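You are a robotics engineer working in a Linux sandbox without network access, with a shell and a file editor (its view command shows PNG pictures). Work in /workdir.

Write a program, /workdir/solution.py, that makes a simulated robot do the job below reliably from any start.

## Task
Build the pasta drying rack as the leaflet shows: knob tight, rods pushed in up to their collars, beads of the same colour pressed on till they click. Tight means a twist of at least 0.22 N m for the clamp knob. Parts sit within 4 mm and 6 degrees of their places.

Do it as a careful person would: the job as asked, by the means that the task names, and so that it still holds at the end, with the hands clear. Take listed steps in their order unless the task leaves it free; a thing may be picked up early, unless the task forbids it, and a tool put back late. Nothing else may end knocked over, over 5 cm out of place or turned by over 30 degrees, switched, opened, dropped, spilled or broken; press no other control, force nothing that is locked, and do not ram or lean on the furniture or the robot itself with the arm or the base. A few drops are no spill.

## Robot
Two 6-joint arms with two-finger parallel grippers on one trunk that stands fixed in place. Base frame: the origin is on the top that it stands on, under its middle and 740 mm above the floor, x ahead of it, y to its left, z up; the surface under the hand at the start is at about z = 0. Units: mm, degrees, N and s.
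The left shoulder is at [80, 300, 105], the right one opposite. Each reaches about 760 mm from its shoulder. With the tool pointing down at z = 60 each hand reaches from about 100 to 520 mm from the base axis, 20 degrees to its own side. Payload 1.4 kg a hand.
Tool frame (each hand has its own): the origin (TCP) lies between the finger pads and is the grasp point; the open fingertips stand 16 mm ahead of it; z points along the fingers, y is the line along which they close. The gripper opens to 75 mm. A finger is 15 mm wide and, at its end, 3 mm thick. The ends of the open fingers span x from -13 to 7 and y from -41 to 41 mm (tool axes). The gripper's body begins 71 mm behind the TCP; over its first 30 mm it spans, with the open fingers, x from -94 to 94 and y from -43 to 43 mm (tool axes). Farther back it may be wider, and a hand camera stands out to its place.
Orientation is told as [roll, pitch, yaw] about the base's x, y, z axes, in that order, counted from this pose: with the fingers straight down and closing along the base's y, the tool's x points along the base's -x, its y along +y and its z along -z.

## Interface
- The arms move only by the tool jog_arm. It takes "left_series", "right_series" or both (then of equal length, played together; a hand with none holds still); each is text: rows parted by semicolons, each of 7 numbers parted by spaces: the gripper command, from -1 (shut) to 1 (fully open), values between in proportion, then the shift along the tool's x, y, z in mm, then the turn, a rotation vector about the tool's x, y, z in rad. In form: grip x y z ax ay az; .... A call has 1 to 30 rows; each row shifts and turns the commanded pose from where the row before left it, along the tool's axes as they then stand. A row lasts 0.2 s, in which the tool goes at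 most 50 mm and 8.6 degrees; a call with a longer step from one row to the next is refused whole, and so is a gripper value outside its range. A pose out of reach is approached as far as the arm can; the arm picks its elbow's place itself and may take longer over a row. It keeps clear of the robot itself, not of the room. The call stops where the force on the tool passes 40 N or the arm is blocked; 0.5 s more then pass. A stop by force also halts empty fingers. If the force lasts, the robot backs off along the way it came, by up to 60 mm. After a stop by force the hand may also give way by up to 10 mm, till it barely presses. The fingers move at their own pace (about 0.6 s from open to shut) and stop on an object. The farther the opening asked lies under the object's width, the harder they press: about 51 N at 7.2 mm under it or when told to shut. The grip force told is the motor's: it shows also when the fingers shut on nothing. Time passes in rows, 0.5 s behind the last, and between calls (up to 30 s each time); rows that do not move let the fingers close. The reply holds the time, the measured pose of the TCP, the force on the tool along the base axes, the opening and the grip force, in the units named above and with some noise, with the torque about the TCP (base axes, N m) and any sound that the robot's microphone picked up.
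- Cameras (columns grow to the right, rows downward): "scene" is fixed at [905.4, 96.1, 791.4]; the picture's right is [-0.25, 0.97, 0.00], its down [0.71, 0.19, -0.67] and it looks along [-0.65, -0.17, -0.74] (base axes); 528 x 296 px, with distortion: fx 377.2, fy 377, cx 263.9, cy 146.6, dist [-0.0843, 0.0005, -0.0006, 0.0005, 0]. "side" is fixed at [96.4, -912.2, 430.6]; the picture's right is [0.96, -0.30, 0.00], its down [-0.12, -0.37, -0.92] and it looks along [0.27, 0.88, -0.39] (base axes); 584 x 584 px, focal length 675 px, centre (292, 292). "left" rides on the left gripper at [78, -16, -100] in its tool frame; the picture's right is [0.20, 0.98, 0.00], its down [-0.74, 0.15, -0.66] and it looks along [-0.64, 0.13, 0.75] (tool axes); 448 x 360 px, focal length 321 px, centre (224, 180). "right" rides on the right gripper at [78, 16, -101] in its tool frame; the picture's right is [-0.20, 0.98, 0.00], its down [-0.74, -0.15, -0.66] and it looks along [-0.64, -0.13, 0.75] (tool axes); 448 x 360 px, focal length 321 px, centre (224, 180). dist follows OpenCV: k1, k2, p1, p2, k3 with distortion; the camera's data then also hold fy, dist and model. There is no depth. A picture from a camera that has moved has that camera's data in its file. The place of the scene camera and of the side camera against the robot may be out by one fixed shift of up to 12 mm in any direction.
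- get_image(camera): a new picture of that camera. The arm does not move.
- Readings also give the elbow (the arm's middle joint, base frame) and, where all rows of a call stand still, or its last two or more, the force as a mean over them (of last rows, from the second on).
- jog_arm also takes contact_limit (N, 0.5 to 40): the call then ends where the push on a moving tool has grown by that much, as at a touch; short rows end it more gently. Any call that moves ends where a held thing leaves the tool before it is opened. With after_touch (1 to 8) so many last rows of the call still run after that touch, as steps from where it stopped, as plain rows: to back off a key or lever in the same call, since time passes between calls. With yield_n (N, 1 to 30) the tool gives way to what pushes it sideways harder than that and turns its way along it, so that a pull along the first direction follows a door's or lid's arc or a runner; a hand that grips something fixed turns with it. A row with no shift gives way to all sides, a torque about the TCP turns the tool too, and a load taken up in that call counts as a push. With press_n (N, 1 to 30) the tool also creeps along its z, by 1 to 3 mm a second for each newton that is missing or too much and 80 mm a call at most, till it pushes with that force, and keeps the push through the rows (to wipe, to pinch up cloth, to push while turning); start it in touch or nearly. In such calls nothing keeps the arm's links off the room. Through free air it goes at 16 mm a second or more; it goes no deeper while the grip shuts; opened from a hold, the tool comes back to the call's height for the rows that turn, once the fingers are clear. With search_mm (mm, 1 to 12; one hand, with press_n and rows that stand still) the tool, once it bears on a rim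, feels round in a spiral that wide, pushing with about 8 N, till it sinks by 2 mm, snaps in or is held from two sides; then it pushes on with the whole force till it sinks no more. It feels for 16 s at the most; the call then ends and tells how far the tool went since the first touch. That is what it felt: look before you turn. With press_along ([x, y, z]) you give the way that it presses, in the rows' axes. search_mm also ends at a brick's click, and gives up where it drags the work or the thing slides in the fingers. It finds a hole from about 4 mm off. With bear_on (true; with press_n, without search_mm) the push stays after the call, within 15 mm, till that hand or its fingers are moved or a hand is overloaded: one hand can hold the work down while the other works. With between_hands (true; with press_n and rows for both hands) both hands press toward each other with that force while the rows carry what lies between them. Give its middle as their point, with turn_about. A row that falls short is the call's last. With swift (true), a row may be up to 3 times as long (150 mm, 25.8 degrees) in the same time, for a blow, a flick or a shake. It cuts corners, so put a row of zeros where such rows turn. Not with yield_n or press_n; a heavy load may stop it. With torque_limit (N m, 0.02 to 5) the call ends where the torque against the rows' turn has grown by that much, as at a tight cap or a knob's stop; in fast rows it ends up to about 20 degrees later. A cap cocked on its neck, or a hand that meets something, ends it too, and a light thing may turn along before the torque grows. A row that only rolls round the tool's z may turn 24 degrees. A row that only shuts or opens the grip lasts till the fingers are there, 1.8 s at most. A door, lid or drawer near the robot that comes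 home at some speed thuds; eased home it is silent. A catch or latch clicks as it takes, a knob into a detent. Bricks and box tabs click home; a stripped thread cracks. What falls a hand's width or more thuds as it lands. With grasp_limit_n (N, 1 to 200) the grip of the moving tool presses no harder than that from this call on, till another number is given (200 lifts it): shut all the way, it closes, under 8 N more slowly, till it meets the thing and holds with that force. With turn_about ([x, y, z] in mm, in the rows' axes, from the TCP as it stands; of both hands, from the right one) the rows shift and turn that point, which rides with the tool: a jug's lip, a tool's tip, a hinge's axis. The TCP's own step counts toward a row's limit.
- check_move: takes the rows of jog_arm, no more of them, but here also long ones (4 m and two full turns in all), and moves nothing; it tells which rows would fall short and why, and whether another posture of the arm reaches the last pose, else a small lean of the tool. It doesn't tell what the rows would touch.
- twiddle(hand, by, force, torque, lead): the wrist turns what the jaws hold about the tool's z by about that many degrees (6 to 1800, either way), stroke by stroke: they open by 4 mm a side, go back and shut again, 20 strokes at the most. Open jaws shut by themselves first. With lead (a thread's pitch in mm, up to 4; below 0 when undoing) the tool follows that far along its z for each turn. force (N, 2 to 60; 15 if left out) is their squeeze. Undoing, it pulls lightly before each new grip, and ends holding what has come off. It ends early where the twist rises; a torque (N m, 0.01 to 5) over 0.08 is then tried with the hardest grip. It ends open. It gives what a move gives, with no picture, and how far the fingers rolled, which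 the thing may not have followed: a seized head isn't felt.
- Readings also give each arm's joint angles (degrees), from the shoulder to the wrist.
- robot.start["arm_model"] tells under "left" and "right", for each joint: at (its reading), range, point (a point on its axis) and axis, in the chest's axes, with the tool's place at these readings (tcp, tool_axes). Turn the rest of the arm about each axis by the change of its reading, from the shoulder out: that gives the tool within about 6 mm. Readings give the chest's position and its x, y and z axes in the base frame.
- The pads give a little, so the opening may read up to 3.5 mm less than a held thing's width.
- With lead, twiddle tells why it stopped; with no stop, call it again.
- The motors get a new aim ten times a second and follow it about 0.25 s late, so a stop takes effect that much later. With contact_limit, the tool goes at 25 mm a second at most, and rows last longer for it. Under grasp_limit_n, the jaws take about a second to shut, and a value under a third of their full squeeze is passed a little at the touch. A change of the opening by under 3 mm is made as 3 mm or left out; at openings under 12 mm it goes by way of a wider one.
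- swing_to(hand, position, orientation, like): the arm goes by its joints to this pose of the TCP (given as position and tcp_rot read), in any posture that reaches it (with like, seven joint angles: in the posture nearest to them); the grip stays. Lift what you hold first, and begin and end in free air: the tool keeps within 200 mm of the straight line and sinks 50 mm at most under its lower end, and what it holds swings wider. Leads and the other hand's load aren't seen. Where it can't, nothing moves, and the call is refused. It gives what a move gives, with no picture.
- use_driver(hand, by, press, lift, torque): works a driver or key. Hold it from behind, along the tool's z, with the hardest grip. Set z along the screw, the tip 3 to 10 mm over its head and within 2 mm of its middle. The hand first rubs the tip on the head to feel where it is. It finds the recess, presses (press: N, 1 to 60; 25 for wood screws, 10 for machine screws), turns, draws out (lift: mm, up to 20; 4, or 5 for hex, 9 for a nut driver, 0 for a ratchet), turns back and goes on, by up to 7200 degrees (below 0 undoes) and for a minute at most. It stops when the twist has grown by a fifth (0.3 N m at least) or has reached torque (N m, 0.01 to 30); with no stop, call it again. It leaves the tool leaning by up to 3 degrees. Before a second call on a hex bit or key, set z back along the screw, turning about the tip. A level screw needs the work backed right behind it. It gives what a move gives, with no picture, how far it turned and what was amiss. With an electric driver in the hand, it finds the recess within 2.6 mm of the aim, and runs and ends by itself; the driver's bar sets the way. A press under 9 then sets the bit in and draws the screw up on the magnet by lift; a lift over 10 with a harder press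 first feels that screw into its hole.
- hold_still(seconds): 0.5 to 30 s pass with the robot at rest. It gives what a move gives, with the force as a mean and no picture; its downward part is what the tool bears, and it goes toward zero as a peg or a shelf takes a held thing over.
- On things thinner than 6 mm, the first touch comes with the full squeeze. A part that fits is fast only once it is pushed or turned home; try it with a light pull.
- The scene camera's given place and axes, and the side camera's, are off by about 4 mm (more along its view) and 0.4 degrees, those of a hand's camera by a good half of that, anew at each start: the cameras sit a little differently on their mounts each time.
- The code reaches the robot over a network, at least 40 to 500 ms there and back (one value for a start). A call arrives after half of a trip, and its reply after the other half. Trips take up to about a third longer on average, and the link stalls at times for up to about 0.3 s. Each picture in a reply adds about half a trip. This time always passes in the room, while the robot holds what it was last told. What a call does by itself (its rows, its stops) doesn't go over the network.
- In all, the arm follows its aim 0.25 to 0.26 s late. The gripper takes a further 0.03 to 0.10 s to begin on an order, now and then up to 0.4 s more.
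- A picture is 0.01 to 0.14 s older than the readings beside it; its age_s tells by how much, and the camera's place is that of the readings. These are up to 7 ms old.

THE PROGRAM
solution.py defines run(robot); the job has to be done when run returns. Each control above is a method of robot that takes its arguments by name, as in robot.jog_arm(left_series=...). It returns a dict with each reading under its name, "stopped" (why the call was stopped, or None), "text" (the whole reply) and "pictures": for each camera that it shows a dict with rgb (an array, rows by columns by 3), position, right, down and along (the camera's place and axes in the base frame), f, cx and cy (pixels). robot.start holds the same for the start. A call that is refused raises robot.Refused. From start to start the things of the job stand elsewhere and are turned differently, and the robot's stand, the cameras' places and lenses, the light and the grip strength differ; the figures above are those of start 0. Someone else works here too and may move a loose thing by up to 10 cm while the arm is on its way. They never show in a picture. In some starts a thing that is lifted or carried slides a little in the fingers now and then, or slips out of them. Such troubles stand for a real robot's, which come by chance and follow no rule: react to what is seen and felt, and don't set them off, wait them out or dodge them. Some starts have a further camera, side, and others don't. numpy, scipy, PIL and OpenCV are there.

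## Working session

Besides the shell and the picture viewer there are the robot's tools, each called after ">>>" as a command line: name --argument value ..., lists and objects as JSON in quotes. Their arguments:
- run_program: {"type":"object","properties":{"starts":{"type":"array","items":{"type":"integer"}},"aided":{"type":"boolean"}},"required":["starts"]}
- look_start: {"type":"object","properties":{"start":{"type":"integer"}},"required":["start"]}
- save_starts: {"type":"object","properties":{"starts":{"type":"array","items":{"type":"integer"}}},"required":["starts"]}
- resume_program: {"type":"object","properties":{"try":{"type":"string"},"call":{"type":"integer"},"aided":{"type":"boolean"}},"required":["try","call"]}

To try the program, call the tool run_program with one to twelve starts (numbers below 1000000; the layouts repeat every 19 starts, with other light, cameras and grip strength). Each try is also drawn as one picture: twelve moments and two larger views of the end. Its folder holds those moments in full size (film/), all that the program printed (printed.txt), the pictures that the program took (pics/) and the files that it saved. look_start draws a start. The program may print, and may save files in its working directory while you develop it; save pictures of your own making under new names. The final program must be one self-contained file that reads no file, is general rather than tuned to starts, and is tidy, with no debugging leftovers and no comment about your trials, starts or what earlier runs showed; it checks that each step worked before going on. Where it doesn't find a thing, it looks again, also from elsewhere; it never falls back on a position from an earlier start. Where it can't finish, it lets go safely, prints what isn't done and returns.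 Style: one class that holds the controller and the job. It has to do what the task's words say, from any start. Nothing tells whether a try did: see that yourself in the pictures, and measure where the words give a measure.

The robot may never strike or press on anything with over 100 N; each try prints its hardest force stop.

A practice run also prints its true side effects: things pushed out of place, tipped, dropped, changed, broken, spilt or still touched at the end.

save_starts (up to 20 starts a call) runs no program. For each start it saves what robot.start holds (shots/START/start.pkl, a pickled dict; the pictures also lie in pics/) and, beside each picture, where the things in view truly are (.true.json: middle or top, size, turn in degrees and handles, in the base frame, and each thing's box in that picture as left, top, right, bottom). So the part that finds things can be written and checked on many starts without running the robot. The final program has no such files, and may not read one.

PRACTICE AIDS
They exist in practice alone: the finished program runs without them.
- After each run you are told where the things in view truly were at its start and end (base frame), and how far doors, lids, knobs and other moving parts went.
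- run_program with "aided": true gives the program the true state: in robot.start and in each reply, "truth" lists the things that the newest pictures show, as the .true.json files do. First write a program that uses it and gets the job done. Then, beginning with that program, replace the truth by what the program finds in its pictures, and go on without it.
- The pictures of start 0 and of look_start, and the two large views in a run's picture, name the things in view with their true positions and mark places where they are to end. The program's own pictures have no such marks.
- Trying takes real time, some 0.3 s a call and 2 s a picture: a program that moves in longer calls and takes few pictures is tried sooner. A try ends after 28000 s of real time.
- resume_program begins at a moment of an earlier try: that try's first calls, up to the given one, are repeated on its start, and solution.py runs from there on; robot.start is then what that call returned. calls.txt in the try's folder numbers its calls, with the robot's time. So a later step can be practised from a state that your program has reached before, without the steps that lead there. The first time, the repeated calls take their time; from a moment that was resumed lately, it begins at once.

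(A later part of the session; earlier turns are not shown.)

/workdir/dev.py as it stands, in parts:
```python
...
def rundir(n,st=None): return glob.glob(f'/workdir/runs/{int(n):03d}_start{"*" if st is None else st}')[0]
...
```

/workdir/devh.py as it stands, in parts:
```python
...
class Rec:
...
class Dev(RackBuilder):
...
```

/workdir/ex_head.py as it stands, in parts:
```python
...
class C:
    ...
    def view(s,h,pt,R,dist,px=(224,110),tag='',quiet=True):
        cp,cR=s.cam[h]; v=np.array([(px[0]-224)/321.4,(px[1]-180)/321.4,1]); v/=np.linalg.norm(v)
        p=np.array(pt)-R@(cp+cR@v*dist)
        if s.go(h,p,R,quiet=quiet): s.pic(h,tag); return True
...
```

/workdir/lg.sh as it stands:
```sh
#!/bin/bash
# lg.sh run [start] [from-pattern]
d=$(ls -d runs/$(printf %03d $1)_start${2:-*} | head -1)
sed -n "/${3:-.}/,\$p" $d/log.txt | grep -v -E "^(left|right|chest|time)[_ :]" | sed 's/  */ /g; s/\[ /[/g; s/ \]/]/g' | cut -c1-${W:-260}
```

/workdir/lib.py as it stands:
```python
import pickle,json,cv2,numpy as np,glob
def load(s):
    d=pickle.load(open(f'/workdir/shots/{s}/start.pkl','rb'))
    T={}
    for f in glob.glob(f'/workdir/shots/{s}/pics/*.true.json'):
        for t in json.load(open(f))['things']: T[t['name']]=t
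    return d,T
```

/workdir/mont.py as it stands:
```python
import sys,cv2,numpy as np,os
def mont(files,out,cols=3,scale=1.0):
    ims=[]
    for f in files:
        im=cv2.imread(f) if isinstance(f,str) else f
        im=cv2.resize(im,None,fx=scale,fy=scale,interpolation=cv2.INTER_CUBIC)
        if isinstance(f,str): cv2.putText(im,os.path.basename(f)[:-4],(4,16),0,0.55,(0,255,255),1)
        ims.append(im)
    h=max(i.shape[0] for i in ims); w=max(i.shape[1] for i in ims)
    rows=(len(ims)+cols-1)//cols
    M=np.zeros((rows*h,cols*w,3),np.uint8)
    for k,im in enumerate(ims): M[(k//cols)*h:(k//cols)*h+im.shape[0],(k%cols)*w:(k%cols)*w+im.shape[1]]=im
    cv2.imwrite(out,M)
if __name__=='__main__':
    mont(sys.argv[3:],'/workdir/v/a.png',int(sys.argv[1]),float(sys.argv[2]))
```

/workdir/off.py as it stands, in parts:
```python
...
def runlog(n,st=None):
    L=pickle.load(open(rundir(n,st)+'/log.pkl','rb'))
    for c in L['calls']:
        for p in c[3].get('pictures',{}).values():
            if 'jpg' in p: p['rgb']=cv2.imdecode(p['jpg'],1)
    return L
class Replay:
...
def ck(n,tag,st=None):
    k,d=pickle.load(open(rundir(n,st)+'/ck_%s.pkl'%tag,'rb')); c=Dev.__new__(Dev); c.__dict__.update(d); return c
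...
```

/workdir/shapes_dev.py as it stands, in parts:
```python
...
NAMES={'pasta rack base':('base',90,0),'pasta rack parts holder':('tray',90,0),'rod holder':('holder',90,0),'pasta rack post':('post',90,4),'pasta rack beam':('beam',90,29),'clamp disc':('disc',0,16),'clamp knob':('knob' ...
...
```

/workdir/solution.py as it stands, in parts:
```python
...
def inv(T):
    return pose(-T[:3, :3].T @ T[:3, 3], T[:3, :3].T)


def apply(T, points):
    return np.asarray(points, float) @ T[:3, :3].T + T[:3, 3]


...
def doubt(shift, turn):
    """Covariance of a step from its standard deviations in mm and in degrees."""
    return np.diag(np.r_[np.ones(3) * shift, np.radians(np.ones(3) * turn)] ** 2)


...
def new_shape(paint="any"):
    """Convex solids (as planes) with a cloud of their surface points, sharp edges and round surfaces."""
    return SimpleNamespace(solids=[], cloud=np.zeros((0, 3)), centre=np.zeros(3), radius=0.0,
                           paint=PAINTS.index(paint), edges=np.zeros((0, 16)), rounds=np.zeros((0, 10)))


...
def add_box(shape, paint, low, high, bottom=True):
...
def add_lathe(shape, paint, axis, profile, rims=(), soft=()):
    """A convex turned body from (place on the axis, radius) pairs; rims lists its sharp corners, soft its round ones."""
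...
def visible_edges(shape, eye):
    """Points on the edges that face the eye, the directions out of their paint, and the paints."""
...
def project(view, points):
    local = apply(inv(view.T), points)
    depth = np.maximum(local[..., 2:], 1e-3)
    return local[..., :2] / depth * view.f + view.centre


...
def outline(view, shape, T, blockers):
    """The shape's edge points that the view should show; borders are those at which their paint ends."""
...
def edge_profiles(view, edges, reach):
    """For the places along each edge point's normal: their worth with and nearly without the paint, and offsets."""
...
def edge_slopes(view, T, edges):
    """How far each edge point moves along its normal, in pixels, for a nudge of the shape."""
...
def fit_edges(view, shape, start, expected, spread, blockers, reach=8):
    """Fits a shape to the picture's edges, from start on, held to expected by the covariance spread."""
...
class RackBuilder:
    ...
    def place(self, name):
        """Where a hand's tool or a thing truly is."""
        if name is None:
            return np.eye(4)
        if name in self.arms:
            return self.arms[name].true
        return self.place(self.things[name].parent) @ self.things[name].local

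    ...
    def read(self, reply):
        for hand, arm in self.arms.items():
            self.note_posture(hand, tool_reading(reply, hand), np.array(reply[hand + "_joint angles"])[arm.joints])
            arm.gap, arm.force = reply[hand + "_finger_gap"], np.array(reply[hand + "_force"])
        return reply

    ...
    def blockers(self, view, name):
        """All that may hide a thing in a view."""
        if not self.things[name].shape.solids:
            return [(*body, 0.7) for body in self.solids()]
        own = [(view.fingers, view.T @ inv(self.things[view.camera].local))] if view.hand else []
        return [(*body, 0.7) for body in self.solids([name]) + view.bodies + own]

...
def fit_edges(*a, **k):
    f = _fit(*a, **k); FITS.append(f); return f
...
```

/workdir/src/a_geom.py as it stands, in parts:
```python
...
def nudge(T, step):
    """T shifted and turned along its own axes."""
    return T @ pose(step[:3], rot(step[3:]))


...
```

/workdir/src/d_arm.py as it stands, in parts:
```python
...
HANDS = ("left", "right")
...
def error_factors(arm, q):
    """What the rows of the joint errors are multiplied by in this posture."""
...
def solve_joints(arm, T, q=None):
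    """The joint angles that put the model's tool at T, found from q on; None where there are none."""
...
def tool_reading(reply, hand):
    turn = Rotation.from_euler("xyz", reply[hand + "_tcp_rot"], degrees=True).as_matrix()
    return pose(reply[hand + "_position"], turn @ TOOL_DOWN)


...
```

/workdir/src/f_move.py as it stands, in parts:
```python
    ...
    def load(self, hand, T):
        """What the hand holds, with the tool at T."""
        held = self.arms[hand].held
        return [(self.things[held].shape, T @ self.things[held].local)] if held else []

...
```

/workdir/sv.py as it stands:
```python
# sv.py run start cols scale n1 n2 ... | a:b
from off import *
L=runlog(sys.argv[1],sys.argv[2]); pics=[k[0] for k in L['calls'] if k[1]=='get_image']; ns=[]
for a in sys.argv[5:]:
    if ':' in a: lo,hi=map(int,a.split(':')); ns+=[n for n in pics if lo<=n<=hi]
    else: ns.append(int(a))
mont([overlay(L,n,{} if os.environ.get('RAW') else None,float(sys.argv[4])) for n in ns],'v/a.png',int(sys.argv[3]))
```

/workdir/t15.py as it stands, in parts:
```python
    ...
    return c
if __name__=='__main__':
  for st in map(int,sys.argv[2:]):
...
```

```bash
cd /workdir && ./lg.sh 17 | grep -E "Z|3r d|Err" | cut -c1-150; python3 - <<'E'
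import numpy as np
D=np.load('/workdir/runs/017_start5/D.npy')
for j in range(6):
    A=np.c_[np.radians(D[:,j]),np.ones(len(D))]; x=np.linalg.lstsq(A,D[:,6+j],rcond=None)[0]; print(j,x.round(2),np.std(A@x-D[:,6+j]).round(2))
E
```

```text
#70 t124 r 3r d[-0.1 -0.1 -0.1] at[243.1 -93.5 50.2] e[1.4 0.3 1.9] F[-0.1 -0.1 0.3] M[-0.06, 0.03, 0.0] gap0.0/38 
 Z 5 dq [0.27 0.09 0.31 -0.14 0.12 -0.01] tau [0. -0. 0.01 0.07 0.01 -0.02] F [-0.1 -0.1 0.3]
#71 t126 r 3r d[0.8 1.3 -1.7] at[243.8 -92.2 48.5] e[2.2 1.7 5.5] F[-0.2 0.1 2.2] M[-0.05, 0.0, 0.02] gap0.0/38 
#72 t127 r 3r d[-0. 0. -0.] at[243.8 -92.2 48.5] e[2.2 1.7 5.5] F[-0.1 -1.6 3.6] M[-0.09, 0.08, 0.01] gap0.0/38 
 Z 0 dq [0.21 0.46 0.73 -0.43 0.05 -0.02] tau [-0.26 -0.73 -0.66 0.08 0.21 -0.09] F [-0.1 -1.6 3.6]
#73 t128 r 3r d[1.8 2.2 -0.5] at[245.7 -90. 48.1] e[4.3 3.7 10.3] F[-0.3 0.1 5.4] M[-0.11, 0.05, 0.02] gap0.0/39 
#74 t130 r 3r d[0. 0. 0.] at[245.7 -90. 48.1] e[4.4 3.7 10.3] F[-0.3 -1.8 5.8] M[-0.06, 0.05, -0.01] gap0.0/38 
 Z -5 dq [0.3 1.03 1.08 -0.33 0.01 0.11] tau [-0.27 -1.35 -1.37 -0.14 0.27 -0.06] F [-0.3 -1.8 5.8]
#75 t131 r 3r d[3.4 4. -0.] at[249.1 -86. 48.] e[7.4 8. 15.3] F[-1.3 -0.5 6.3] M[-0.02, 0.04, 0.03] gap0.0/39 
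#76 t132 r 3r d[-0. -0. -0.] at[249.1 -86. 48.] e[7.4 8. 15.3] F[-2.7 -1.5 8.4] M[-0.12, 0.06, -0.02] gap0.0/39 
 Z -10 dq [0.15 1.36 1.45 0.36 -0.22 0.05] tau [0.3 -1.95 -1.87 -0.15 0.01 -0.01] F [-2.7 -1.5 8.4]
#77 t134 r 3r d[2.4 2.9 -0.4] at[251.5 -83.2 47.6] e[10. 10.8 20.] F[-2.4 -2.4 8.3] M[-0.04, 0.07, 0.03] gap0.0/39 
#78 t135 r 3r d[0. 0. 0.] at[251.5 -83.2 47.6] e[10. 10.8 20.] F[-2.8 -1.6 10.1] M[-0.05, 0.06, -0.01] gap0.0/39 
 Z -15 dq [0.07 1.73 1.87 0.58 -0.58 -0.04] tau [0.32 -2.49 -2.49 -0.4 0.01 0.02] F [-2.8 -1.6 10.1]
#79 t136 r 3r d[2.7 3.1 -0.5] at[254.2 -80. 47.1] e[12.9 13.7 24.7] F[-3.3 -2.4 11.3] M[-0.06, 0.05, 0.01] gap0.0/38 
#80 t138 r 3r d[0. 0. -0.] at[254.3 -80. 47.1] e[12.9 13.8 24.7] F[-3. -3.1 11.4] M[-0.08, 0.07, -0.04] gap0.0/38 
 Z -20 dq [0.11 2.22 2.05 1.24 -0.73 0.05] tau [0.05 -2.78 -2.53 -0.29 0.2 -0.02] F [-3. -3.1 11.4]
#81 t139 r 3r d[3.4 3.8 -0.2] at[257.7 -76.1 46.9] e[16.6 17.5 29.6] F[-3.5 -3. 12.2] M[-0.11, 0.01, -0.04] gap0.0/39 
#82 t141 r 3r d[-0. -0. -0.1] at[257.7 -76.1 46.8] e[16.6 17.5 29.5] F[-3.9 -3.7 12.3] M[-0.09, 0.05, -0.06] gap0.0/38 
 Z -25 dq [0.16 2.58 2.29 2.07 -0.9 0.2] tau [0.12 -3.03 -2.58 -0.26 0.21 -0.02] F [-3.9 -3.7 12.3]
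#84 t144 r 3r d[0.2 -0.2 0.] at[257.7 -76.5 47.] e[16.7 17.7 20.] F[-0.8 0.1 3.5] M[0.02, -0.08, 0.03] gap0.0/38 
 Z -15 dq [0.11 1.09 1.06 4.51 -0.99 0.07] tau [0.23 -1.02 -1.17 -0.4 -0.02 -0.01] F [-0.8 0.1 3.5]
#86 t147 r 3r d[-0. -0. -0.] at[252.9 -82.3 47.4] e[11.3 11.7 10.] F[0.5 1. 1.5] M[0.09, -0.07, -0.02] gap0.0/38 
 Z -5 dq [0.13 0.18 0.45 3.55 -0.67 -0.09] tau [0.06 -0.58 -0.97 -0.52 0. 0.08] F [0.5 1. 1.5]
#88 t150 r 3r d[0.1 0.1 -0.1] at[242.5 -95.3 50.] e[0.8 -1.3 -3.1] F[0. 0.4 -1.6] M[0.0, -0.03, -0.01] gap0.0/38 
 Z 10 dq [0.1 -0.41 -0.37 0.46 -0.34 -0.05] tau [0.06 0.37 0.41 0.06 -0.05 0.01] F [0. 0.4 -1.6]
#92 t159 r 3r d[-0.1 -0. -0.] at[383.9 -92.7 52.6] e[1.3 -0.3 3.5] F[0.4 1.3 0.1] M[-0.03, 0.01, -0.02] gap0.0/39 
 Z 5 dq [0.11 0.44 0.15 -0.04 -0.08 -0.2] tau [0.32 -0.06 -0.3 -0.2 -0.12 0.02] F [0.4 1.3 0.1]
#93 t160 r 3r d[-0.3 0.2 -4.2] at[383.6 -92.5 48.5] e[1.3 0. 4.7] F[0.1 0.9 1.9] M[-0.1, 0.03, -0.04] gap0.0/39 
#94 t162 r 3r d[0. 0. 0.] at[383.6 -92.5 48.5] e[1.3 0. 4.7] F[0.3 1. 2.2] M[-0.11, 0.06, -0.04] gap0.0/39 
 Z 0 dq [0.11 0.59 0.21 -0.13 0.02 -0.14] tau [0.22 -0.74 -0.8 -0.22 -0.11 0.05] F [0.3 1. 2.2]
#95 t163 r 3r d[1.3 1.3 -0.6] at[384.9 -91.2 47.9] e[2.3 1.8 9.3] F[0.9 0.2 3.4] M[-0.02, 0.04, 0.0] gap0.0/39 
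#96 t165 r 3r d[0.1 -0.1 0.1] at[385. -91.3 48.] e[2.7 1.3 9.4] F[0.1 0.7 5.5] M[-0.06, 0.05, 0.04] gap0.0/38 
 Z -5 dq [0.08 0.91 0.78 -0.52 0.1 -0.35] tau [0.25 -1.97 -1.76 -0.42 -0.27 -0.01] F [0.1 0.7 5.5]
#97 t166 r 3r d[1.2 1. -0.1] at[386.2 -90.3 47.8] e[3.8 2.3 14.3] F[-0.8 -0.2 4.6] M[-0.06, 0.08, -0.01] gap0.0/38 
#98 t167 r 3r d[-0. 0. -0.] at[386.2 -90.3 47.8] e[3.8 2.3 14.3] F[-0.3 -0.7 5.7] M[-0.13, 0.08, -0.03] gap0.0/38 
 Z -10 dq [0.08 1.33 1.28 -0.98 0.19 -0.34] tau [-0.19 -1.93 -1.46 -0.16 -0.04 0.04] F [-0.3 -0.7 5.7]
#99 t169 r 3r d[2. 1.7 -0.5] at[388.2 -88.6 47.3] e[5.9 3.9 18.9] F[-0.5 -2. 10.5] M[-0.18, 0.12, -0.01] gap0.0/38 
#100 t170 r 3r d[0.1 0.1 -0.] at[388.3 -88.5 47.3] e[6.1 3.9 19.] F[-1. -1.2 8.7] M[-0.1, 0.09, 0.02] gap0.0/39 
 Z -15 dq [0.08 1.85 1.46 -0.7 0.34 -0.48] tau [-0.16 -3.02 -2.16 -0.22 -0.19 0.03] F [-1. -1.2 8.7]
#101 t171 r 3r d[1.1 1.2 -0.5] at[389.4 -87.3 46.8] e[7.2 5.1 23.7] F[-1.2 -2.1 9.4] M[-0.08, 0.11, 0.0] gap0.0/39 
#102 t173 r 3r d[0. 0. 0.] at[389.4 -87.3 46.8] e[7.2 5.1 23.7] F[-1.3 -2.1 10.8] M[-0.09, 0.09, 0.01] gap0.0/39 
 Z -20 dq [0.1 2.39 1.69 -0.82 0.54 -0.49] tau [-0.4 -3.78 -2.64 -0.27 -0.18 0.04] F [-1.3 -2.1 10.8]
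#103 t174 r 3r d[2.5 1.8 -0.4] at[391.9 -85.5 46.3] e[9.8 6.5 28.2] F[-1.8 -1.1 10.2] M[-0.05, 0.07, -0.02] gap0.0/39 
#104 t176 r 3r d[0. 0. 0.] at[391.9 -85.5 46.3] e[9.8 6.6 28.2] F[-1.1 -1.9 11.8] M[-0.1, 0.1, -0.04] gap0.0/39 
 Z -25 dq [0.15 2.84 1.89 -0.52 0.7 -0.52] tau [-0.43 -4.19 -3.06 -0.44 -0.2 0.07] F [-1.1 -1.9 11.8]
#106 t179 r 3r d[0. 0. 0.] at[391.8 -85.5 46.7] e[9.6 6.9 18.6] F[-1.8 -1.6 5.7] M[0.02, -0.02, -0.01] gap0.0/39 
 Z -15 dq [0.09 1.97 0.61 1.62 0.69 -0.54] tau [-0.15 -2.04 -1.12 0.02 -0.15 0.05] F [-1.8 -1.6 5.7]
#108 t182 r 3r d[-0. -0. 0.] at[387.8 -88.1 47.3] e[6. 4.1 9.] F[-2.9 -0.1 1.3] M[0.11, -0.04, 0.0] gap0.0/39 
 Z -5 dq [0.14 1.02 0.02 1.59 0.55 -0.37] tau [0.59 -0.43 0.32 0.41 -0.37 0.12] F [-2.9 -0.1 1.3]
#110 t185 r 3r d[0. 0. 0.] at[381.5 -92.6 52.6] e[-0.6 -0.2 -1.1] F[-0.5 -0.3 -0.8] M[0.03, -0.02, 0.01] gap0.0/39 
 Z 10 dq [0.18 0.01 -0.34 0.32 0.39 -0.27] tau [0.02 0.29 0.39 0.16 0. 0.] F [-0.5 -0.3 -0.8]
#114 t195 r 3r d[-0. -0.1 -0.4] at[164.4 -109.7 21.6] e[1.1 1.4 2.] F[-0.1 0. 0.7] M[-0.01, 0.05, 0.0] gap0.0/38 
 Z 5 dq [0.21 0.18 0.3 -0.07 0.08 -0.06] tau [0.02 -0.11 -0.15 0.01 -0.04 0.] F [-0.1 0. 0.7]
#115 t196 r 3r d[-0.4 -0.5 -2.5] at[164.1 -110.2 19.2] e[0.7 1. 4.8] F[-0.5 0. 4.6] M[0.02, 0.03, 0.01] gap0.0/39 
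#116 t198 r 3r d[-0. 0. -0.] at[164.1 -110.2 19.1] e[0.7 1. 4.8] F[-1. -0.6 4.8] M[0.0, 0.03, -0.03] gap0.0/39 
 Z 0 dq [0.12 0.64 0.67 -0.91 0.03 -0.08] tau [0.11 -0.86 -0.97 0.05 -0.05 0.02] F [-1. -0.6 4.8]
#117 t199 r 3r d[0. 0. -0.3] at[164.1 -110.2 18.9] e[0.8 1. 9.5] F[-2.3 -2.6 10.6] M[0.0, 0.03, -0.07] gap0.0/38 
#118 t201 r 3r d[0. 0. 0.] at[164.1 -110.2 18.9] e[0.8 1. 9.5] F[-1.1 -2.4 10.6] M[-0.09, 0.06, -0.01] gap0.0/39 
 Z -5 dq [0.12 1.21 1.46 -2.27 0.02 -0.1] tau [-0.03 -1.75 -1.85 0.34 0.16 -0.1] F [-1.1 -2.4 10.6]
#119 t202 r 3r d[0. 0.2 -0.2] at[164.1 -110. 18.7] e[0.8 1.3 14.4] F[-2.5 -3.1 16.3] M[-0.11, 0.05, -0.04] gap0.0/39 
#120 t203 r 3r d[0. -0.1 0.1] at[164.1 -110. 18.8] e[0.9 1.2 14.5] F[-2.1 -3.5 17.1] M[-0.11, 0.03, -0.03] gap0.0/39 
 Z -10 dq [-0.03 1.88 2.23 -3.6 -0.17 0.07] tau [0.04 -2.91 -3.13 0.44 0.24 -0.12] F [-2.1 -3.5 17.1]
#121 t205 r 3r d[0.2 -0.5 -0.6] at[164.3 -110.6 18.1] e[0.9 0.7 18.8] F[-4. -3.6 22.9] M[-0.2, 0.06, -0.05] gap0.0/39 
#122 t206 r 3r d[-0. -0.2 -0.] at[164.3 -110.7 18.1] e[0.9 0.6 18.8] F[-3.3 -3.7 22.5] M[-0.16, 0.07, -0.05] gap0.0/38 
 Z -15 dq [-0.14 2.46 2.94 -5.02 -0.36 0.18] tau [0.24 -3.84 -4.29 0.46 0.16 -0.11] F [-3.3 -3.7 22.5]
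#123 t207 r 3r d[-0.3 -0.3 -1.8] at[164. -111. 16.3] e[0.7 0.1 21.9] F[-4.4 -4.7 25.9] M[-0.22, 0.06, -0.03] gap0.0/39 
#124 t209 r 3r d[0. 0. -0.] at[164. -111. 16.3] e[0.8 0.1 21.9] F[-5.5 -5.6 27.1] M[-0.17, 0.04, -0.09] gap0.0/39 
 Z -20 dq [-0.28 2.99 3.38 -6.06 -0.5 0.58] tau [0.44 -4.5 -4.6 0.92 0.09 -0.14] F [-5.5 -5.6 27.1]
#125 t210 r 3r d[-0. -0.2 -0.2] at[164. -111.2 16.1] e[0.6 0.2 26.9] F[-8.3 -5.9 31.1] M[-0.24, 0.01, -0.14] gap0.0/39 
#126 t211 r 3r d[0.1 -0.1 -0.1] at[164.1 -111.2 16.] e[0.7 0.1 26.8] F[-8.6 -6.4 33.1] M[-0.17, 0.02, -0.11] gap0.0/39 
 Z -25 dq [-0.39 3.76 4.08 -7.45 -0.57 1.05] tau [0.95 -5.51 -5.56 1.14 -0.19 -0.13] F [-8.6 -6.4 33.1]
#128 t214 r 3r d[0. 0. 0.] at[164. -111.1 16.7] e[0.9 0.3 17.6] F[-4.9 -4.4 20.3] M[-0.1, 0.02, 0.0] gap0.0/39 
 Z -15 dq [-0.29 2.44 2.62 -4.52 -0.46 1.09] tau [0.53 -3.36 -3.34 0.76 -0.06 -0.16] F [-4.9 -4.4 20.3]
#130 t218 r 3r d[0. 0. 0.] at[164.2 -110.7 18.4] e[1.2 0.5 9.2] F[-4. -3.4 9.2] M[-0.02, -0.03, 0.0] gap0.0/39 
 Z -5 dq [-0.23 1.56 1.05 -1.71 -0.45 1.16] tau [0.45 -1.4 -0.92 0.76 -0.19 -0.11] F [-4. -3.4 9.2]
#132 t221 r 3r d[0. 0.1 0.] at[165.2 -111.9 23.4] e[2.1 -0.5 -1.1] F[-0.1 -0.3 -0.8] M[-0.01, -0.03, 0.0] gap0.0/39 
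 Z 10 dq [0.22 -0.2 -0.17 0.52 -0.33 0.77] tau [-0.01 0.18 0.32 0.1 0.02 -0.02] F [-0.1 -0.3 -0.8]
0 [-69.24   0.2 ] 0.22
1 [-83.     0.11] 0.39
2 [-77.54   0.  ] 0.31
3 [-7.46 -0.03] 0.26
4 [-8.81 -0.04] 0.14
5 [-6.52 -0.01] 0.05
```

```bash
cd /workdir && cat > t25.py <<'E'
from off import *
for run,st,seed in ((9,0,None),(9,23,None),(9,28,None),(10,5,None),(7,3,None),(7,13,None)):
    L=runlog(run,st)
    c=ck(*seed,5) if seed else Dev(Rec(Replay(L)))
    cmd={h:c.arms[h].command for h in HANDS}; last={h:c.arms[h].q for h in HANDS}; rows=[]
    for n,k,kw,r in L['calls']:
        if k!='jog_arm': continue
        for h in HANDS:
            if h+'_series' not in kw: continue
            arm=c.arms[h]; rd=tool_reading(r,h); P=[cmd[h]]
            for row in kw[h+'_series'].split(';'): cmd[h]=nudge(cmd[h],np.array(row.split()[1:],float)); P.append(cmd[h])
            if r['stopped'] or 'reach' in r['text']: cmd[h]=rd; continue
            q0=np.array(r[h+'_joint angles'])[arm.joints]; q=solve_joints(arm,rd,q0); qc=solve_joints(arm,cmd[h],q0); qp=solve_joints(arm,P[max(len(P)-4,0)],q0)
            if np.abs(qc-q).max()<2.5: rows.append(np.r_[qc-q,np.where(np.abs(qc-qp)>1,np.sign(qc-qp),0),error_factors(arm,q)[1],h=='left'])
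    R=np.array(rows); print(run,st,len(R))
    for side in (0,1):
        S=R[R[:,-1]==side]; o=[]
        for j in range(6):
            up,dn=S[S[:,6+j]>0,j],S[S[:,6+j]<0,j]
            o.append('%+.2f±%.2f/%+.2f±%.2f'%(up.mean() if len(up) else 0,up.std() if len(up) else 0,dn.mean() if len(dn) else 0,dn.std() if len(dn) else 0))
        print('  ','rl'[side],' '.join(o))
E
python3 t25.py 2>&1 | tail -30
```

```text
9 0 16
   r +0.13±0.11/-0.01±0.09 +0.03±0.00/-0.13±0.05 +0.29±0.30/+0.00±0.00 +0.25±0.00/-0.18±0.13 +0.33±0.00/-0.35±0.00 +0.57±0.00/-0.66±0.00
   l +0.29±0.07/-0.18±0.19 +0.26±0.24/-0.20±0.00 +0.40±0.02/-0.53±0.14 +0.16±0.00/-0.16±0.07 +0.39±0.00/-0.27±0.15 +0.25±0.25/-0.39±0.00
9 23 16
   r +0.21±0.14/-0.44±0.18 +0.00±0.00/+0.07±0.16 +0.04±0.18/+0.00±0.00 +0.28±0.00/+0.05±0.00 +0.20±0.00/-0.34±0.00 +0.10±0.02/-0.64±0.00
   l +0.19±0.21/-0.44±0.11 +0.11±0.00/-0.29±0.27 +0.18±0.18/-0.19±0.00 +0.26±0.00/-0.29±0.28 +0.42±0.00/-0.58±0.00 +0.17±0.18/-0.57±0.00
9 28 16
   r +0.42±0.22/-0.50±0.29 +0.26±0.00/-0.28±0.26 +0.46±0.40/+0.00±0.00 -0.33±0.00/-0.50±0.38 +0.53±0.00/-0.25±0.16 +0.75±0.00/-0.44±0.00
   l +0.37±0.11/-0.29±0.16 +0.06±0.00/-0.13±0.09 +0.35±0.31/-0.36±0.00 -0.07±0.00/-0.12±0.10 +0.51±0.00/-0.30±0.00 +0.37±0.23/-0.36±0.00
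10 5 41
   r +0.08±0.17/-0.21±0.29 +0.41±0.00/-0.28±0.22 +0.17±0.14/+0.00±0.00 +0.21±0.00/-0.12±0.26 +0.22±0.00/-0.25±0.15 -0.06±0.08/-0.44±0.32
   l +0.06±0.05/-0.23±0.09 +0.40±0.05/-0.15±0.06 -0.12±0.35/-0.71±0.35 +0.19±0.33/-0.06±0.07 +0.26±0.19/-0.17±0.08 +0.13±0.17/-0.14±0.13
7 3 10
   r +0.29±0.00/-0.60±0.18 +0.00±0.00/-0.17±0.25 -0.11±0.00/+0.00±0.00 +0.22±0.00/-0.36±0.00 +0.00±0.00/+0.00±0.00 +0.00±0.00/+0.00±0.00
   l +0.26±0.00/-0.35±0.03 +0.00±0.00/-0.31±0.03 +0.67±0.00/+0.00±0.00 -0.13±0.00/-0.01±0.00 +0.00±0.00/+0.00±0.00 +0.00±0.00/+0.00±0.00
7 13 10
   r +0.29±0.00/-0.31±0.06 +0.00±0.00/-0.12±0.20 -0.12±0.00/+0.00±0.00 +0.44±0.00/-0.23±0.00 +0.00±0.00/+0.00±0.00 +0.00±0.00/+0.00±0.00
   l +0.13±0.00/-0.35±0.14 +0.07±0.00/-0.17±0.00 +0.30±0.00/+0.00±0.00 +0.21±0.00/-0.13±0.00 +0.00±0.00/+0.00±0.00 +0.00±0.00/+0.00±0.00
```

```bash
cd /workdir && python3 - <<'E'
from off import *
L=runlog(13,5)
for c in L['calls']:
    if c[0] in (90,):
        print(c[3]['truth'])
print(NAMES)
E
cat dev.py
```

```text
[{'name': 'pasta rack base', 'centre': [312.0, -37.0, 15.0], 'size': [150.0, 190.0, 30.0], 'yaw': -83.0, 'tilt': 0, 'foot_top_z': [0.0, 31.0]}, {'name': 'pasta rack post', 'centre': [312.0, -37.0, 99.0], 'size': [26.0, 36.0, 181.0], 'yaw': -84.0, 'tilt': 0, 'foot_top_z': [8.0, 189.0]}, {'name': 'pasta rack beam', 'centre': [313.0, -35.0, 180.0], 'size': [30.0, 216.0, 26.0], 'yaw': -82.0, 'tilt': 0, 'foot_top_z': [167.0, 193.0]}, {'name': 'clamp disc', 'centre': [358.0, 276.0, 22.0], 'size': [38.0, 36.0, 12.0], 'yaw': -90.0, 'tilt': 0, 'foot_top_z': [16.0, 28.0]}, {'name': 'red drying rod', 'centre': [316.0, -284.0, 29.0], 'size': [22.0, 22.0, 240.0], 'yaw': 2.0, 'tilt': 90, 'foot_top_z': [16.0, 42.0]}, {'name': 'yellow drying rod', 'centre': [366.0, -283.0,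 29.0], 'size': [22.0, 22.0, 240.0], 'yaw': 2.0, 'tilt': 90, 'foot_top_z': [16.0, 42.0]}, {'name': 'green drying rod', 'centre': [416.0, -281.0, 29.0], 'size': [22.0, 22.0, 240.0], 'yaw': 2.0, 'tilt': 90, 'foot_top_z': [16.0, 42.0]}, {'name': 'blue drying rod', 'centre': [266.0, -286.0, 29.0], 'size': [22.0, 22.0, 240.0], 'yaw': 2.0, 'tilt': 90, 'foot_top_z': [16.0, 42.0]}, {'name': 'clamp knob', 'centre': [349.0, 204.0, 31.0], 'size': [34.0, 34.0, 30.0], 'yaw': -55.0, 'tilt': 0, 'foot_top_z': [16.0, 46.0]}, {'name': 'red end bead', 'centre': [248.0, 202.0, 26.0], 'size': [20.0, 20.0, 22.0], 'yaw': 159.0, 'tilt': 90, 'foot_top_z': [16.0, 36.0]}, {'name': 'yellow end bead', 'centre': [303.0, 202.0, 26.0], 'size': [20.0, 20.0, 22.0], 'yaw': 159.0, 'tilt': 90, 'foot_top_z': [16.0, 36.0]}, {'name': 'green end bead', 'centre': [248.0, 277.0, 26.0], 'size': [20.0, 20.0, 22.0], 'yaw': 159.0, 'tilt': 90, 'foot_top_z': [16.0, 36.0]}, {'name': 'blue end bead', 'centre': [303.0, 277.0, 26.0], 'size': [20.0, 20.0, 22.0], 'yaw': 159.0, 'tilt': 90, 'foot_top_z': [16.0, 36.0]}, {'name': 'pasta rack parts holder', 'centre': [332.0, 192.0, 9.0], 'size': [240.0, 240.0, 18.0], 'yaw': -90.0, 'tilt': 0, 'foot_top_z': [0.0, 18.0]}, {'name': 'pasta drying rack leaflet', 'centre': [565.0, -40.0, 133.0], 'size': [420.0, 193.0, 265.0], 'yaw': -90.0, 'tilt': 0, 'foot_top_z': [0.0, 265.0]}, {'name': 'rod holder', 'centre': [340.0, -284.0, 15.0], 'size': [280.0, 200.0, 30.0], 'yaw': -88.0, 'tilt': 0, 'foot_top_z': [0.0, 30.0]}]
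{'pasta rack base': ('base', 90, 0), 'pasta rack parts holder': ('tray', 90, 0), 'rod holder': ('holder', 90, 0), 'pasta rack post': ('post', 90, 4), 'pasta rack beam': ('beam', 90, 29), 'clamp disc': ('disc', 0, 16), 'clamp knob': ('knob', 0, 16), 'red drying rod': ('red rod', 0, 29), 'red end bead': ('red bead', -160, 26), 'yellow drying rod': ('yellow rod', 0, 29), 'yellow end bead': ('yellow bead', -160, 26), 'green drying rod': ('green rod', 0, 29), 'green end bead': ('green bead', -160, 26), 'blue drying rod': ('blue rod', 0, 29), 'blue end bead': ('blue bead', -160, 26)}
import sys,pickle,glob,json
for _f in sorted(glob.glob('/workdir/src/[a-d]_*.py')): exec(compile(open(_f).read(),_f,'exec'))
from scipy.optimize import least_squares
from mont import mont
from lib import load
np.set_printoptions(linewidth=200,suppress=True,precision=2)
def rundir(n,st=None): return glob.glob(f'/workdir/runs/{int(n):03d}_start{"*" if st is None else st}')[0]
def runlog(n,st=None): return pickle.load(open(rundir(n,st)+'/log.pkl','rb'))
mkview=new_view
def tpose(t,z=None,dy=0):
    c=t['centre']; return flat(c[0],c[1],c[2] if z is None else z,t['yaw']+dy)
def draw(view,items,scale=2,crop=None,gamma=0.7,flip=True):
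    im=(255*(view.rgb[:,:,::-1]/255.)**gamma).astype(np.uint8)
    im=cv2.resize(im,None,fx=scale,fy=scale,interpolation=cv2.INTER_CUBIC)
    for it in items:
        if isinstance(it[0],np.ndarray): px,col=it
        else:
            sh,T,col=it
            P,M,_=visible_edges(sh,apply(inv(T),view.T[:3,3])); P=apply(T,P)
            P=P[~hidden(view.T[:3,3],P,[(sh,T,-0.3)])]; px=project(view,P)
        for u in px:
            if np.abs(u).max()<2000: cv2.circle(im,tuple(((u+.5)*scale*16-8).astype(int)),12,col,-1,cv2.LINE_AA,4)
    if crop is not None:
        x,y,w,h=[int(c*scale) for c in crop]; x=int(np.clip(x-w//2,0,im.shape[1]-w)); y=int(np.clip(y-h//2,0,im.shape[0]-h)); im=im[y:y+h,x:x+w]
    return np.ascontiguousarray(im[::-1,::-1] if flip else im)
```

```bash
cd /workdir && ./lg.sh 12 5 "CHECKPOINT post_over" | cut -c1-230; ls shots | head -30 | tr '\n' ' '; ls shots/5 shots/5/pics; cat dims.json | head -c 1500
```

```text
=== CHECKPOINT post_over 57
#58 t106 l 10r {'contact_limit': 10} d[0.1 -0. -28.5] at[313.3 -36.6 123.2] e[-2. 1.6 0.1] F[1.4 -3. 2.1] M[0.03, 0.09, 0.06] gap25.4/50 
 q [59.98 24.02 76.19 64.85 120.67 61.78] off [0.26 -0.09 0.87] [0.01 -0.18 0.13]
#59 t106 PIC left
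 base True m0.99 n55 d[0. -0.2 0.1] [-0.2 0. -0.] -> [313.4 -36.2 0.3] y7.2 t0.2
 post True m0.81 n98 d[0.1 -0.1 0.1] [-0. -0.1 -0.] -> [313.8 -35.8 7.2] y7.4 t0.3
#60 t106 PIC right
 base True m0.80 n175 d[-0.1 0.1 0.1] [0.1 0. -0.] -> [313.4 -36.2 0.4] y7.2 t0.2
 post True m0.81 n98 d[0.2 0.7 -0.1] [-0.2 0.1 0.2] -> [313.7 -35.7 7.2] y7.4 t0.3
rel [0.4 0.4 6.9] y0.2 t0.2
=== CHECKPOINT post_in 60
#61 t108 l 1r d[-0.2 -0. -0.1] at[312.8 -36.5 123.1] e[-0.6 -0.3 -0.2] F[0.1 -0.1 0.2] M[-0.01, 0.01, -0.04] gap25.4/50 
#62 t109 l 1r d[-0.3 0.3 -0.4] at[312.6 -36.1 122.7] e[-1. 0. -0.5] F[-0.3 -0.6 0.7] M[0.03, 0.0, -0.01] gap56.4/0 
#63 t111 l 7r d[-23.4 -2.3 34.2] at[289.1 -38.4 157.] e[-0.4 -0.2 -3.6] F[1.6 -3.1 0.9] M[-0.02, 0.02, -0.06] gap56.4/0 
#64 t111 PIC left
 base True m0.99 n54 d[-0.3 0.1 0.1] [-0.1 0.1 -0.] -> [313.4 -36.2 0.4] y7.2 t0.2
 post True m0.70 n195 d[-0.4 0. -0.1] [-0.2 -0.1 -0.3] -> [313.3 -36.1 6.2] y7.0 t0.1
 post True m0.68 n195 d[-0.3 -0. 0.2] [-0. -0. 0.1] -> [313.2 -36.1 6.3] y7.0 t0.1
#65 t111 PIC right
 base True m0.79 n174 d[-0.1 0.1 0.1] [0.1 0. -0.] -> [313.4 -36.2 0.4] y7.2 t0.2
 post True m0.82 n148 d[0.7 1. -0.5] [-0.4 0.5 0.9] -> [313.5 -36. 6.3] y7.4 t0.1
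 post True m0.83 n148 d[0.4 1. -0.3] [-0.4 0.3 0.6] -> [313.5 -35.9 6.3] y7.6 t0.2
rel [0.2 0.3 6.] y0.4 t0.3
=== CHECKPOINT post_done 65
Traceback (most recent call last):
 File "solution.py", line 1453, in run
 try: script(c)
 ~~~~~~^^^
 File "solution.py", line 1486, in script
 hand,local=mount(c,name,target,pose((0,0,z)),depth,tip,over,see)
 ~~~~~^^^^^^^^^^^^^^^^^^^^^^^^^^^^^^^^^^^^^^^^^^^^^^^^
 File "solution.py", line 1463, in mount
 say('grasp',hand,grasp[:3,3],angle(grasp[:3,2],-Z))
 ~~~~~^^^^^^
TypeError: 'NoneType' object is not subscriptable

0 1 10 11 12 13 14 15 16 17 18 2 3 4 5 6 7 8 9 shots/5:
pics
start.pkl

shots/5/pics:
000_left.json
000_left.png
000_left.true.json
000_right.json
000_right.png
000_right.true.json
000_scene.json
000_scene.png
000_scene.true.json
000_side.json
000_side.png
000_side.true.json
{"base_h": 30, "base_x": 95, "base_y": 75, "hole_x": 14.14200916519649, "hole_y": 9.129028930181077, "pad": 3, "tray_h": 15.181081116753909, "tray_x": 120.18032986829672, "tray_y": 120.04518396587521, "rh_h": 6.988234545617485, "rh_x": 99.41048493009684, "rh_y": 139.072135962103, "rail0": -74.85376408657231, "rail1": 74.74263036942303, "rail_w": 4.761175973300654, "rail_h": 23.23459866553454, "rail_x": 94.61881001707154, "ten_x": 12.568570086974365, "ten_y": 9.476705818262, "ten_h": 22.767378550154447, "body_x": 17.08894229156442, "body_y": 12.716401807930557, "body_h": 131.67159243401778, "top_x": 12.390417726656114, "top_y": 7.871978729990599, "top_h": 154.95265501728156, "stud_r": 2.974200977916857, "stud_h": 181.69282610558977, "beam_x": 108.01736553635968, "beam_y": 14.912312403087657, "beam_z": 12.888853600190973, "bh_x": 13.215011474579711, "bh_y": 8.234110587535191, "s1": 41.91736271849003, "s2": 88.10136872435805, "bore": 4.937031897173855, "ring":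 11.139552355296122, "tri_w": 10.944315915074249, "tri_b": -11.910870811712396, "tri_t": 12.26142812621654, "disc_r": 18.426867946212234, "disc_h": 12.17342777541684, "disc_hole": 3.9738068862917206, "knob_r": 15.171430657613222, "knob_h": 29.425251986829362, "knob_u": 15.683906092448604, "neck": 9.672050395874367, "rod_r": 4.9822523337515365, "tip_r": 3.6552609898875805, "tip_l": 12.360003596727505, "col_r": 9.199065687836345, "col_f": -14.620086506337735, "col_b": -22.668140993304192, "head_r": 10.810021012922416, "head_a
```

```bash
cd /workdir && ./lg.sh 11 5 | tail -42 | cut -c1-230; grep -h "truly, at the end" -r runs/011_start5/*.txt | cut -c1-300
```

```text
 q [61.39 21.16 82.64 58.32 125.75 63.17] tilt [-2.37 5.63 -0.32]
#74 t141 l 5r d[-0. -0. -0.] at[317. -34.5 120.] e[0. 0. 0.] F[-4. 2.5 20.1] M[0.51, 0.37, 0.05] gap25.4/50 
 q [61.42 21.13 82.71 58.25 125.85 63.18] tilt [-2.37 5.72 -0.33]
#75 t143 l 8r {'yield_n': 1} d[0.1 -0. 0.] at[317. -34.6 120.] e[0.1 0. 0.] F[-4.7 1.2 20.7] M[0.54, 0.3, 0.03] gap25.4/49 
 q [61.41 21.14 82.7 58.25 125.84 63.16] tilt [-2.37 5.73 -0.33]
#76 t145 l 5r d[-0. -0. 0.] at[317. -34.6 120.] e[0. 0. 0.] F[-5. 1.5 21.5] M[0.57, 0.33, 0.01] gap25.4/51 
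 q [61.41 21.14 82.7 58.25 125.84 63.16] tilt [-2.37 5.73 -0.33]
#77 t146 l 1r {'contact_limit': 0.5} d[0.6 1.1 2.5] at[317.7 -33.5 122.5] e[0.5 1.2 4.6] F[-0.8 1.4 1.8] M[0.08, -0.07, 0.02] gap25.4/50 stopped in row 1 (left hand): the force on the tool changed by as much as was asked; the comm
 q [61.59 20.87 82.72 58.37 126.69 63.05] tilt [-2.22 6.53 -0.46]
stopped in row 1 (left hand): the force on the tool changed by as much as was asked; the commanded pose now lies on the row's line, as far along as the tool got
#78 t148 l 5r d[-0.1 0. 0.1] at[317.6 -33.5 122.6] e[0. -0.1 0.1] F[0.1 0.7 1.3] M[0.07, -0.05, 0.03] gap25.4/50 
 q [61.58 20.79 82.81 58.23 126.64 62.97] tilt [-2.3 6.52 -0.49]
#79 t149 l 4r d[0.2 -0.1 0.4] at[317.7 -33.5 123.] e[0.1 0.2 -3.8] F[-1.3 3.7 -2.] M[-0.01, -0.13, 0.01] gap25.4/50 
#80 t151 l 3r d[0. -0. 0.] at[317.7 -33.6 123.] e[0. 0. 0.] F[-0.7 2.9 -2.4] M[-0.01, -0.16, 0.02] gap25.4/50 
 q [61.57 20.86 82.67 58.42 126.68 63.02] tilt [-2.26 6.54 -0.44]
#81 t152 l 4r d[0. -0.5 4.] at[317.8 -34. 127.] e[0.2 -0.1 -0.3] F[0.1 1.9 -0.6] M[-0.01, -0.09, -0.02] gap25.4/50 
#82 t154 l 3r d[-0. -0. -0.] at[317.8 -34. 127.] e[0. 0. 0.] F[-1.3 1.7 -2.7] M[0.0, -0.09, 0.03] gap25.4/50 
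 q [61.48 20.97 81.61 59.41 126.47 62.99] tilt [-2.33 6.4 -0.45]
#83 t155 l 4r d[-0. 0.2 4.] at[317.8 -33.8 130.9] e[0. 0.3 -0.1] F[-0.5 1.7 -1.6] M[-0.04, -0.1, 0.02] gap25.4/50 
#84 t156 l 3r d[0. 0. 0.] at[317.8 -33.8 130.9] e[0. 0. 0.] F[-0.8 2.2 -1.7] M[0.02, -0.09, 0.01] gap25.4/50 
 q [61.47 21.03 80.63 60.43 126.52 63.05] tilt [-2.24 6.39 -0.42]
#85 t158 l 4r d[-0.1 -0.6 3.2] at[317.7 -34.3 134.2] e[-0.3 -0.7 -0.9] F[1.2 -1.8 -0.8] M[0.05, -0.04, -0.01] gap25.4/50 
#86 t159 l 3r d[0.3 0.2 0.1] at[318. -34.1 134.3] e[0.6 0.5 0.1] F[0.1 1.1 -1.8] M[0.01, -0.08, -0.01] gap25.4/50 
 q [61.43 21.26 79.54 61.4 126.44 62.92] tilt [-2.18 6.31 -0.59]
#87 t161 l 4r d[0.1 0.1 3.4] at[318. -34. 137.6] e[0.2 0.2 -0.6] F[-0.1 1.9 -1.2] M[0.0, -0.1, 0.01] gap25.4/50 
#88 t162 l 3r d[0. -0.1 -0.] at[318.1 -34.1 137.6] e[0. -0.1 0.] F[0.7 1.7 -2.7] M[-0.04, -0.07, 0.01] gap25.4/50 
 q [61.4 21.36 78.63 62.26 126.47 63.01] tilt [-2.13 6.3 -0.51]
#89 t162 PIC right
 base True m0.76 n191 d[0.1 -0. 0.3] [0.1 -0. 0.] -> [313.1 -36. 0.3] y7.2 t0.2
 post False m0.18 n147 d[-0.3 0.1 -0.1] [-0. -0.1 0.] -> [329.5 -35.8 21.8] y5.7 t6.4
[16.3 -1.8 21.6] y-1.5 t6.5 [313.1 -36. 0.3] y7.2 t0.2
```

```bash
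cd /workdir && python3 sv.py 12 5 2 1.7 64 65
```

```text
(no output)
```

View /workdir/v/a.png

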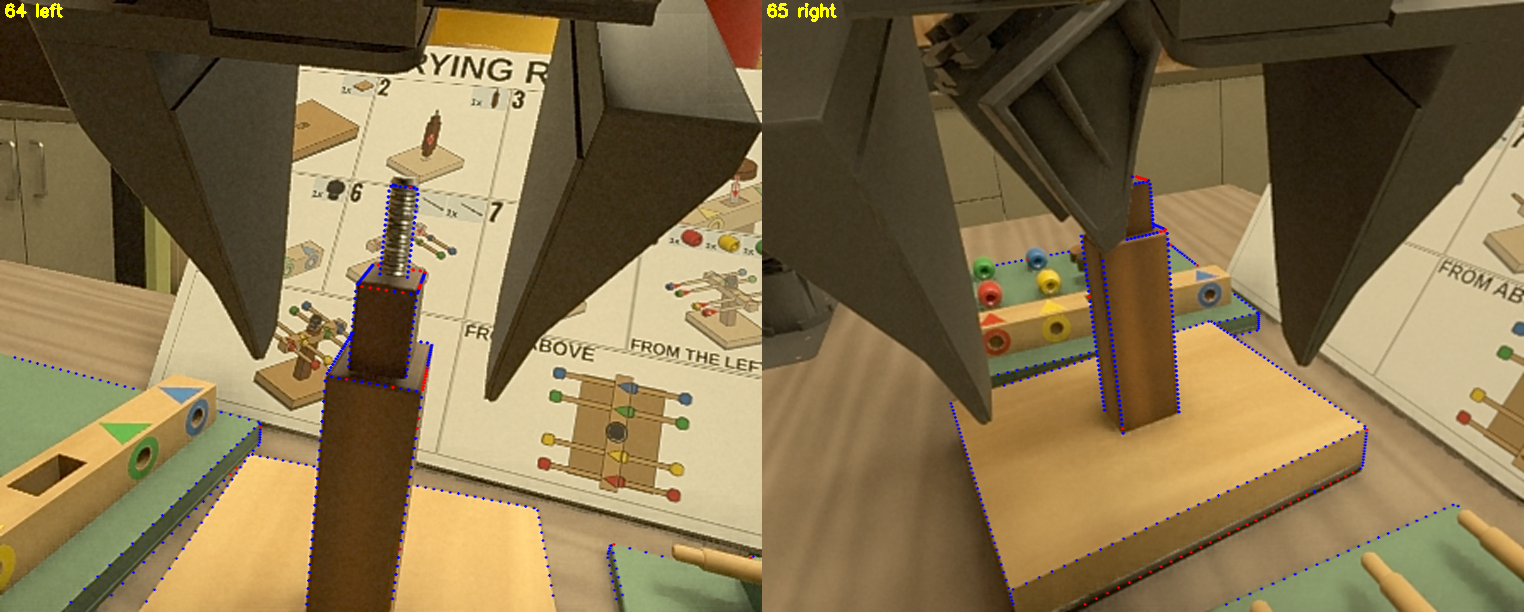

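```bash
cd /workdir && cat > fitdims.py <<'E'
# generic refit of a shape's dimensions from recorded sightings
from off import *
from scipy.optimize import least_squares
def sightings(run,st,name,seed=None,script=None):
    """replays the run with its own solution.py and records (view, pose, blockers) of each good track"""
    src=open(rundir(run,st)+'/solution.py').read(); g={'__name__':'x'}; exec(src,g); g['LOG']=open(os.devnull,'w'); g['CKS']=False
    L=runlog(run,st); out=[]; old=g['Dev'].track
    def track(s,view,n,*a,**k):
        r=old(s,view,n,*a,**k)
        if r and n.split()[-1]==name and view.hand:
            import copy; out.append((copy.copy(view),s.place(n),s.blockers(view,n),n))
        return r
    g['Dev'].track=track; g['Dev'].dump=lambda s:None; g['run'](Replay(L)); return out
def refit(S,make,p0,fixed=(),rounds=3):
    p=dict(p0); keys=[k for k in p if k not in fixed]; poses=[s[1] for s in S]
    for it in range(rounds):
        H=np.zeros((len(keys),)*2); b=np.zeros(len(keys)); ms=[]
        shapes={}
        for i,(v,T,bl,n) in enumerate(S):
            if n not in shapes: shapes[n]=(make(n,**p),[make(n,**{**p,k:p[k]+.02}) for k in keys])
            sh,alts=shapes[n]
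            f=fit_edges(v,sh,poses[i],poses[i],doubt(3,2),bl,4)
            if f is None or f.count<40: continue
            poses[i]=T=f.T; e=outline(v,sh,T,bl); w,st,pl=edge_profiles(v,e,3); vo=w/(1+(pl/1.5)**2)**2; j=vo.argmax(1); r=np.arange(len(j)); wt=vo[r,j]; y=pl[r,j]
            A=edge_slopes(v,T,e); eye=apply(inv(T),v.T[:3,3]); B=[]
            for a in alts:
                P=visible_edges(a,eye)[0]; d=np.linalg.norm(P[None]-e.points[:,None],axis=2); k=d.argmin(1); good=d.min(1)<.1
                B.append(good*((project(v,apply(T,P[k]))-e.pixels)*e.normals).sum(1)/.02)
            B=np.array(B).T; N=np.linalg.inv(A.T@(A*wt[:,None])+np.linalg.inv(doubt(3,2))); AB=A.T@(B*wt[:,None])
            H+=B.T@(B*wt[:,None])-AB.T@N@AB; b+=B.T@(wt*y)-AB.T@N@A.T@(wt*y); ms.append(f.match)
        d=np.linalg.solve(H+np.eye(len(keys))*.5,b); sd=np.sqrt(np.diag(np.linalg.inv(H+np.eye(len(keys))*.5)))
        for k,x in zip(keys,d): p[k]+=x
        print(len(ms),round(np.mean(ms),3),{k:round(float(p[k]),2) for k in keys})
    print(sd)
E
cat > t28.py <<'E'
from fitdims import *
S=sightings(10,5,'post')
import __main__
S+=sightings(12,5,'post'); print(len(S),[(s[0].n,round(np.linalg.norm(s[0].T[:3,3]-s[1][:3,3]))) for s in S])
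def make(n,fx,fy,fh,bx,by,bh,tx,ty,th,r,top):
    shape = new_shape("brown")
    add_box(shape, "brown", (-fx, -fy, 0), (fx, fy, fh))
    add_box(shape, "brown", (-bx, -by, fh), (bx, by, bh))
    add_box(shape, "brown", (-tx, -ty, bh), (tx, ty, th), bottom=False)
    add_lathe(shape, "any", Z, [(th, r), (top - 1, r), (top, r-.8)], [2])
    return shape
refit(S,make,dict(fx=13.7,fy=8.7,fh=22,bx=17.5,by=12.7,bh=132,tx=12.7,ty=7.8,th=156,r=3.8,top=183),fixed=['fh'],rounds=5)
E
python3 t28.py 2>&1 | tail -20
```

```text
calls 78 pics 31 cpu 30
Traceback (most recent call last):
  File "<string>", line 1453, in run
  File "<string>", line 1486, in script
  File "<string>", line 1463, in mount
TypeError: 'NoneType' object is not subscriptable

calls 65 pics 28 cpu 59
33 [(30, 360), (28, 318), (33, 252), (35, 219), (39, 201), (43, 201), (45, 229), (46, 200), (51, 233), (52, 200), (57, 232), (58, 200), (63, 233), (64, 200), (70, 242), (71, 200), (30, 360), (28, 319), (33, 252), (35, 220), (42, 201), (46, 201), (47, 315), (49, 319), (50, 201), (55, 313), (56, 201), (59, 201), (60, 333), (64, 243), (64, 243), (65, 333), (65, 333)]
33 0.807 {'fx': 13.5, 'fy': 9.26, 'bx': 17.4, 'by': 12.72, 'bh': 131.69, 'tx': 12.74, 'ty': 7.84, 'th': 156.05, 'r': 3.66, 'top': 182.84}
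33 0.823 {'fx': 13.4, 'fy': 9.45, 'bx': 17.36, 'by': 12.72, 'bh': 131.49, 'tx': 12.68, 'ty': 7.86, 'th': 156.06, 'r': 3.58, 'top': 182.66}
33 0.825 {'fx': 13.35, 'fy': 9.52, 'bx': 17.31, 'by': 12.73, 'bh': 131.35, 'tx': 12.57, 'ty': 7.88, 'th': 156.04, 'r': 3.55, 'top': 182.4}
33 0.827 {'fx': 13.32, 'fy': 9.53, 'bx': 17.28, 'by': 12.72, 'bh': 131.24, 'tx': 12.51, 'ty': 7.88, 'th': 156.0, 'r': 3.54, 'top': 182.2}
33 0.828 {'fx': 13.27, 'fy': 9.53, 'bx': 17.21, 'by': 12.73, 'bh': 131.11, 'tx': 12.41, 'ty': 7.9, 'th': 155.92, 'r': 3.54, 'top': 182.05}
[0.08 0.18 0.07 0.06 0.48 0.17 0.04 0.47 0.04 0.49]
```

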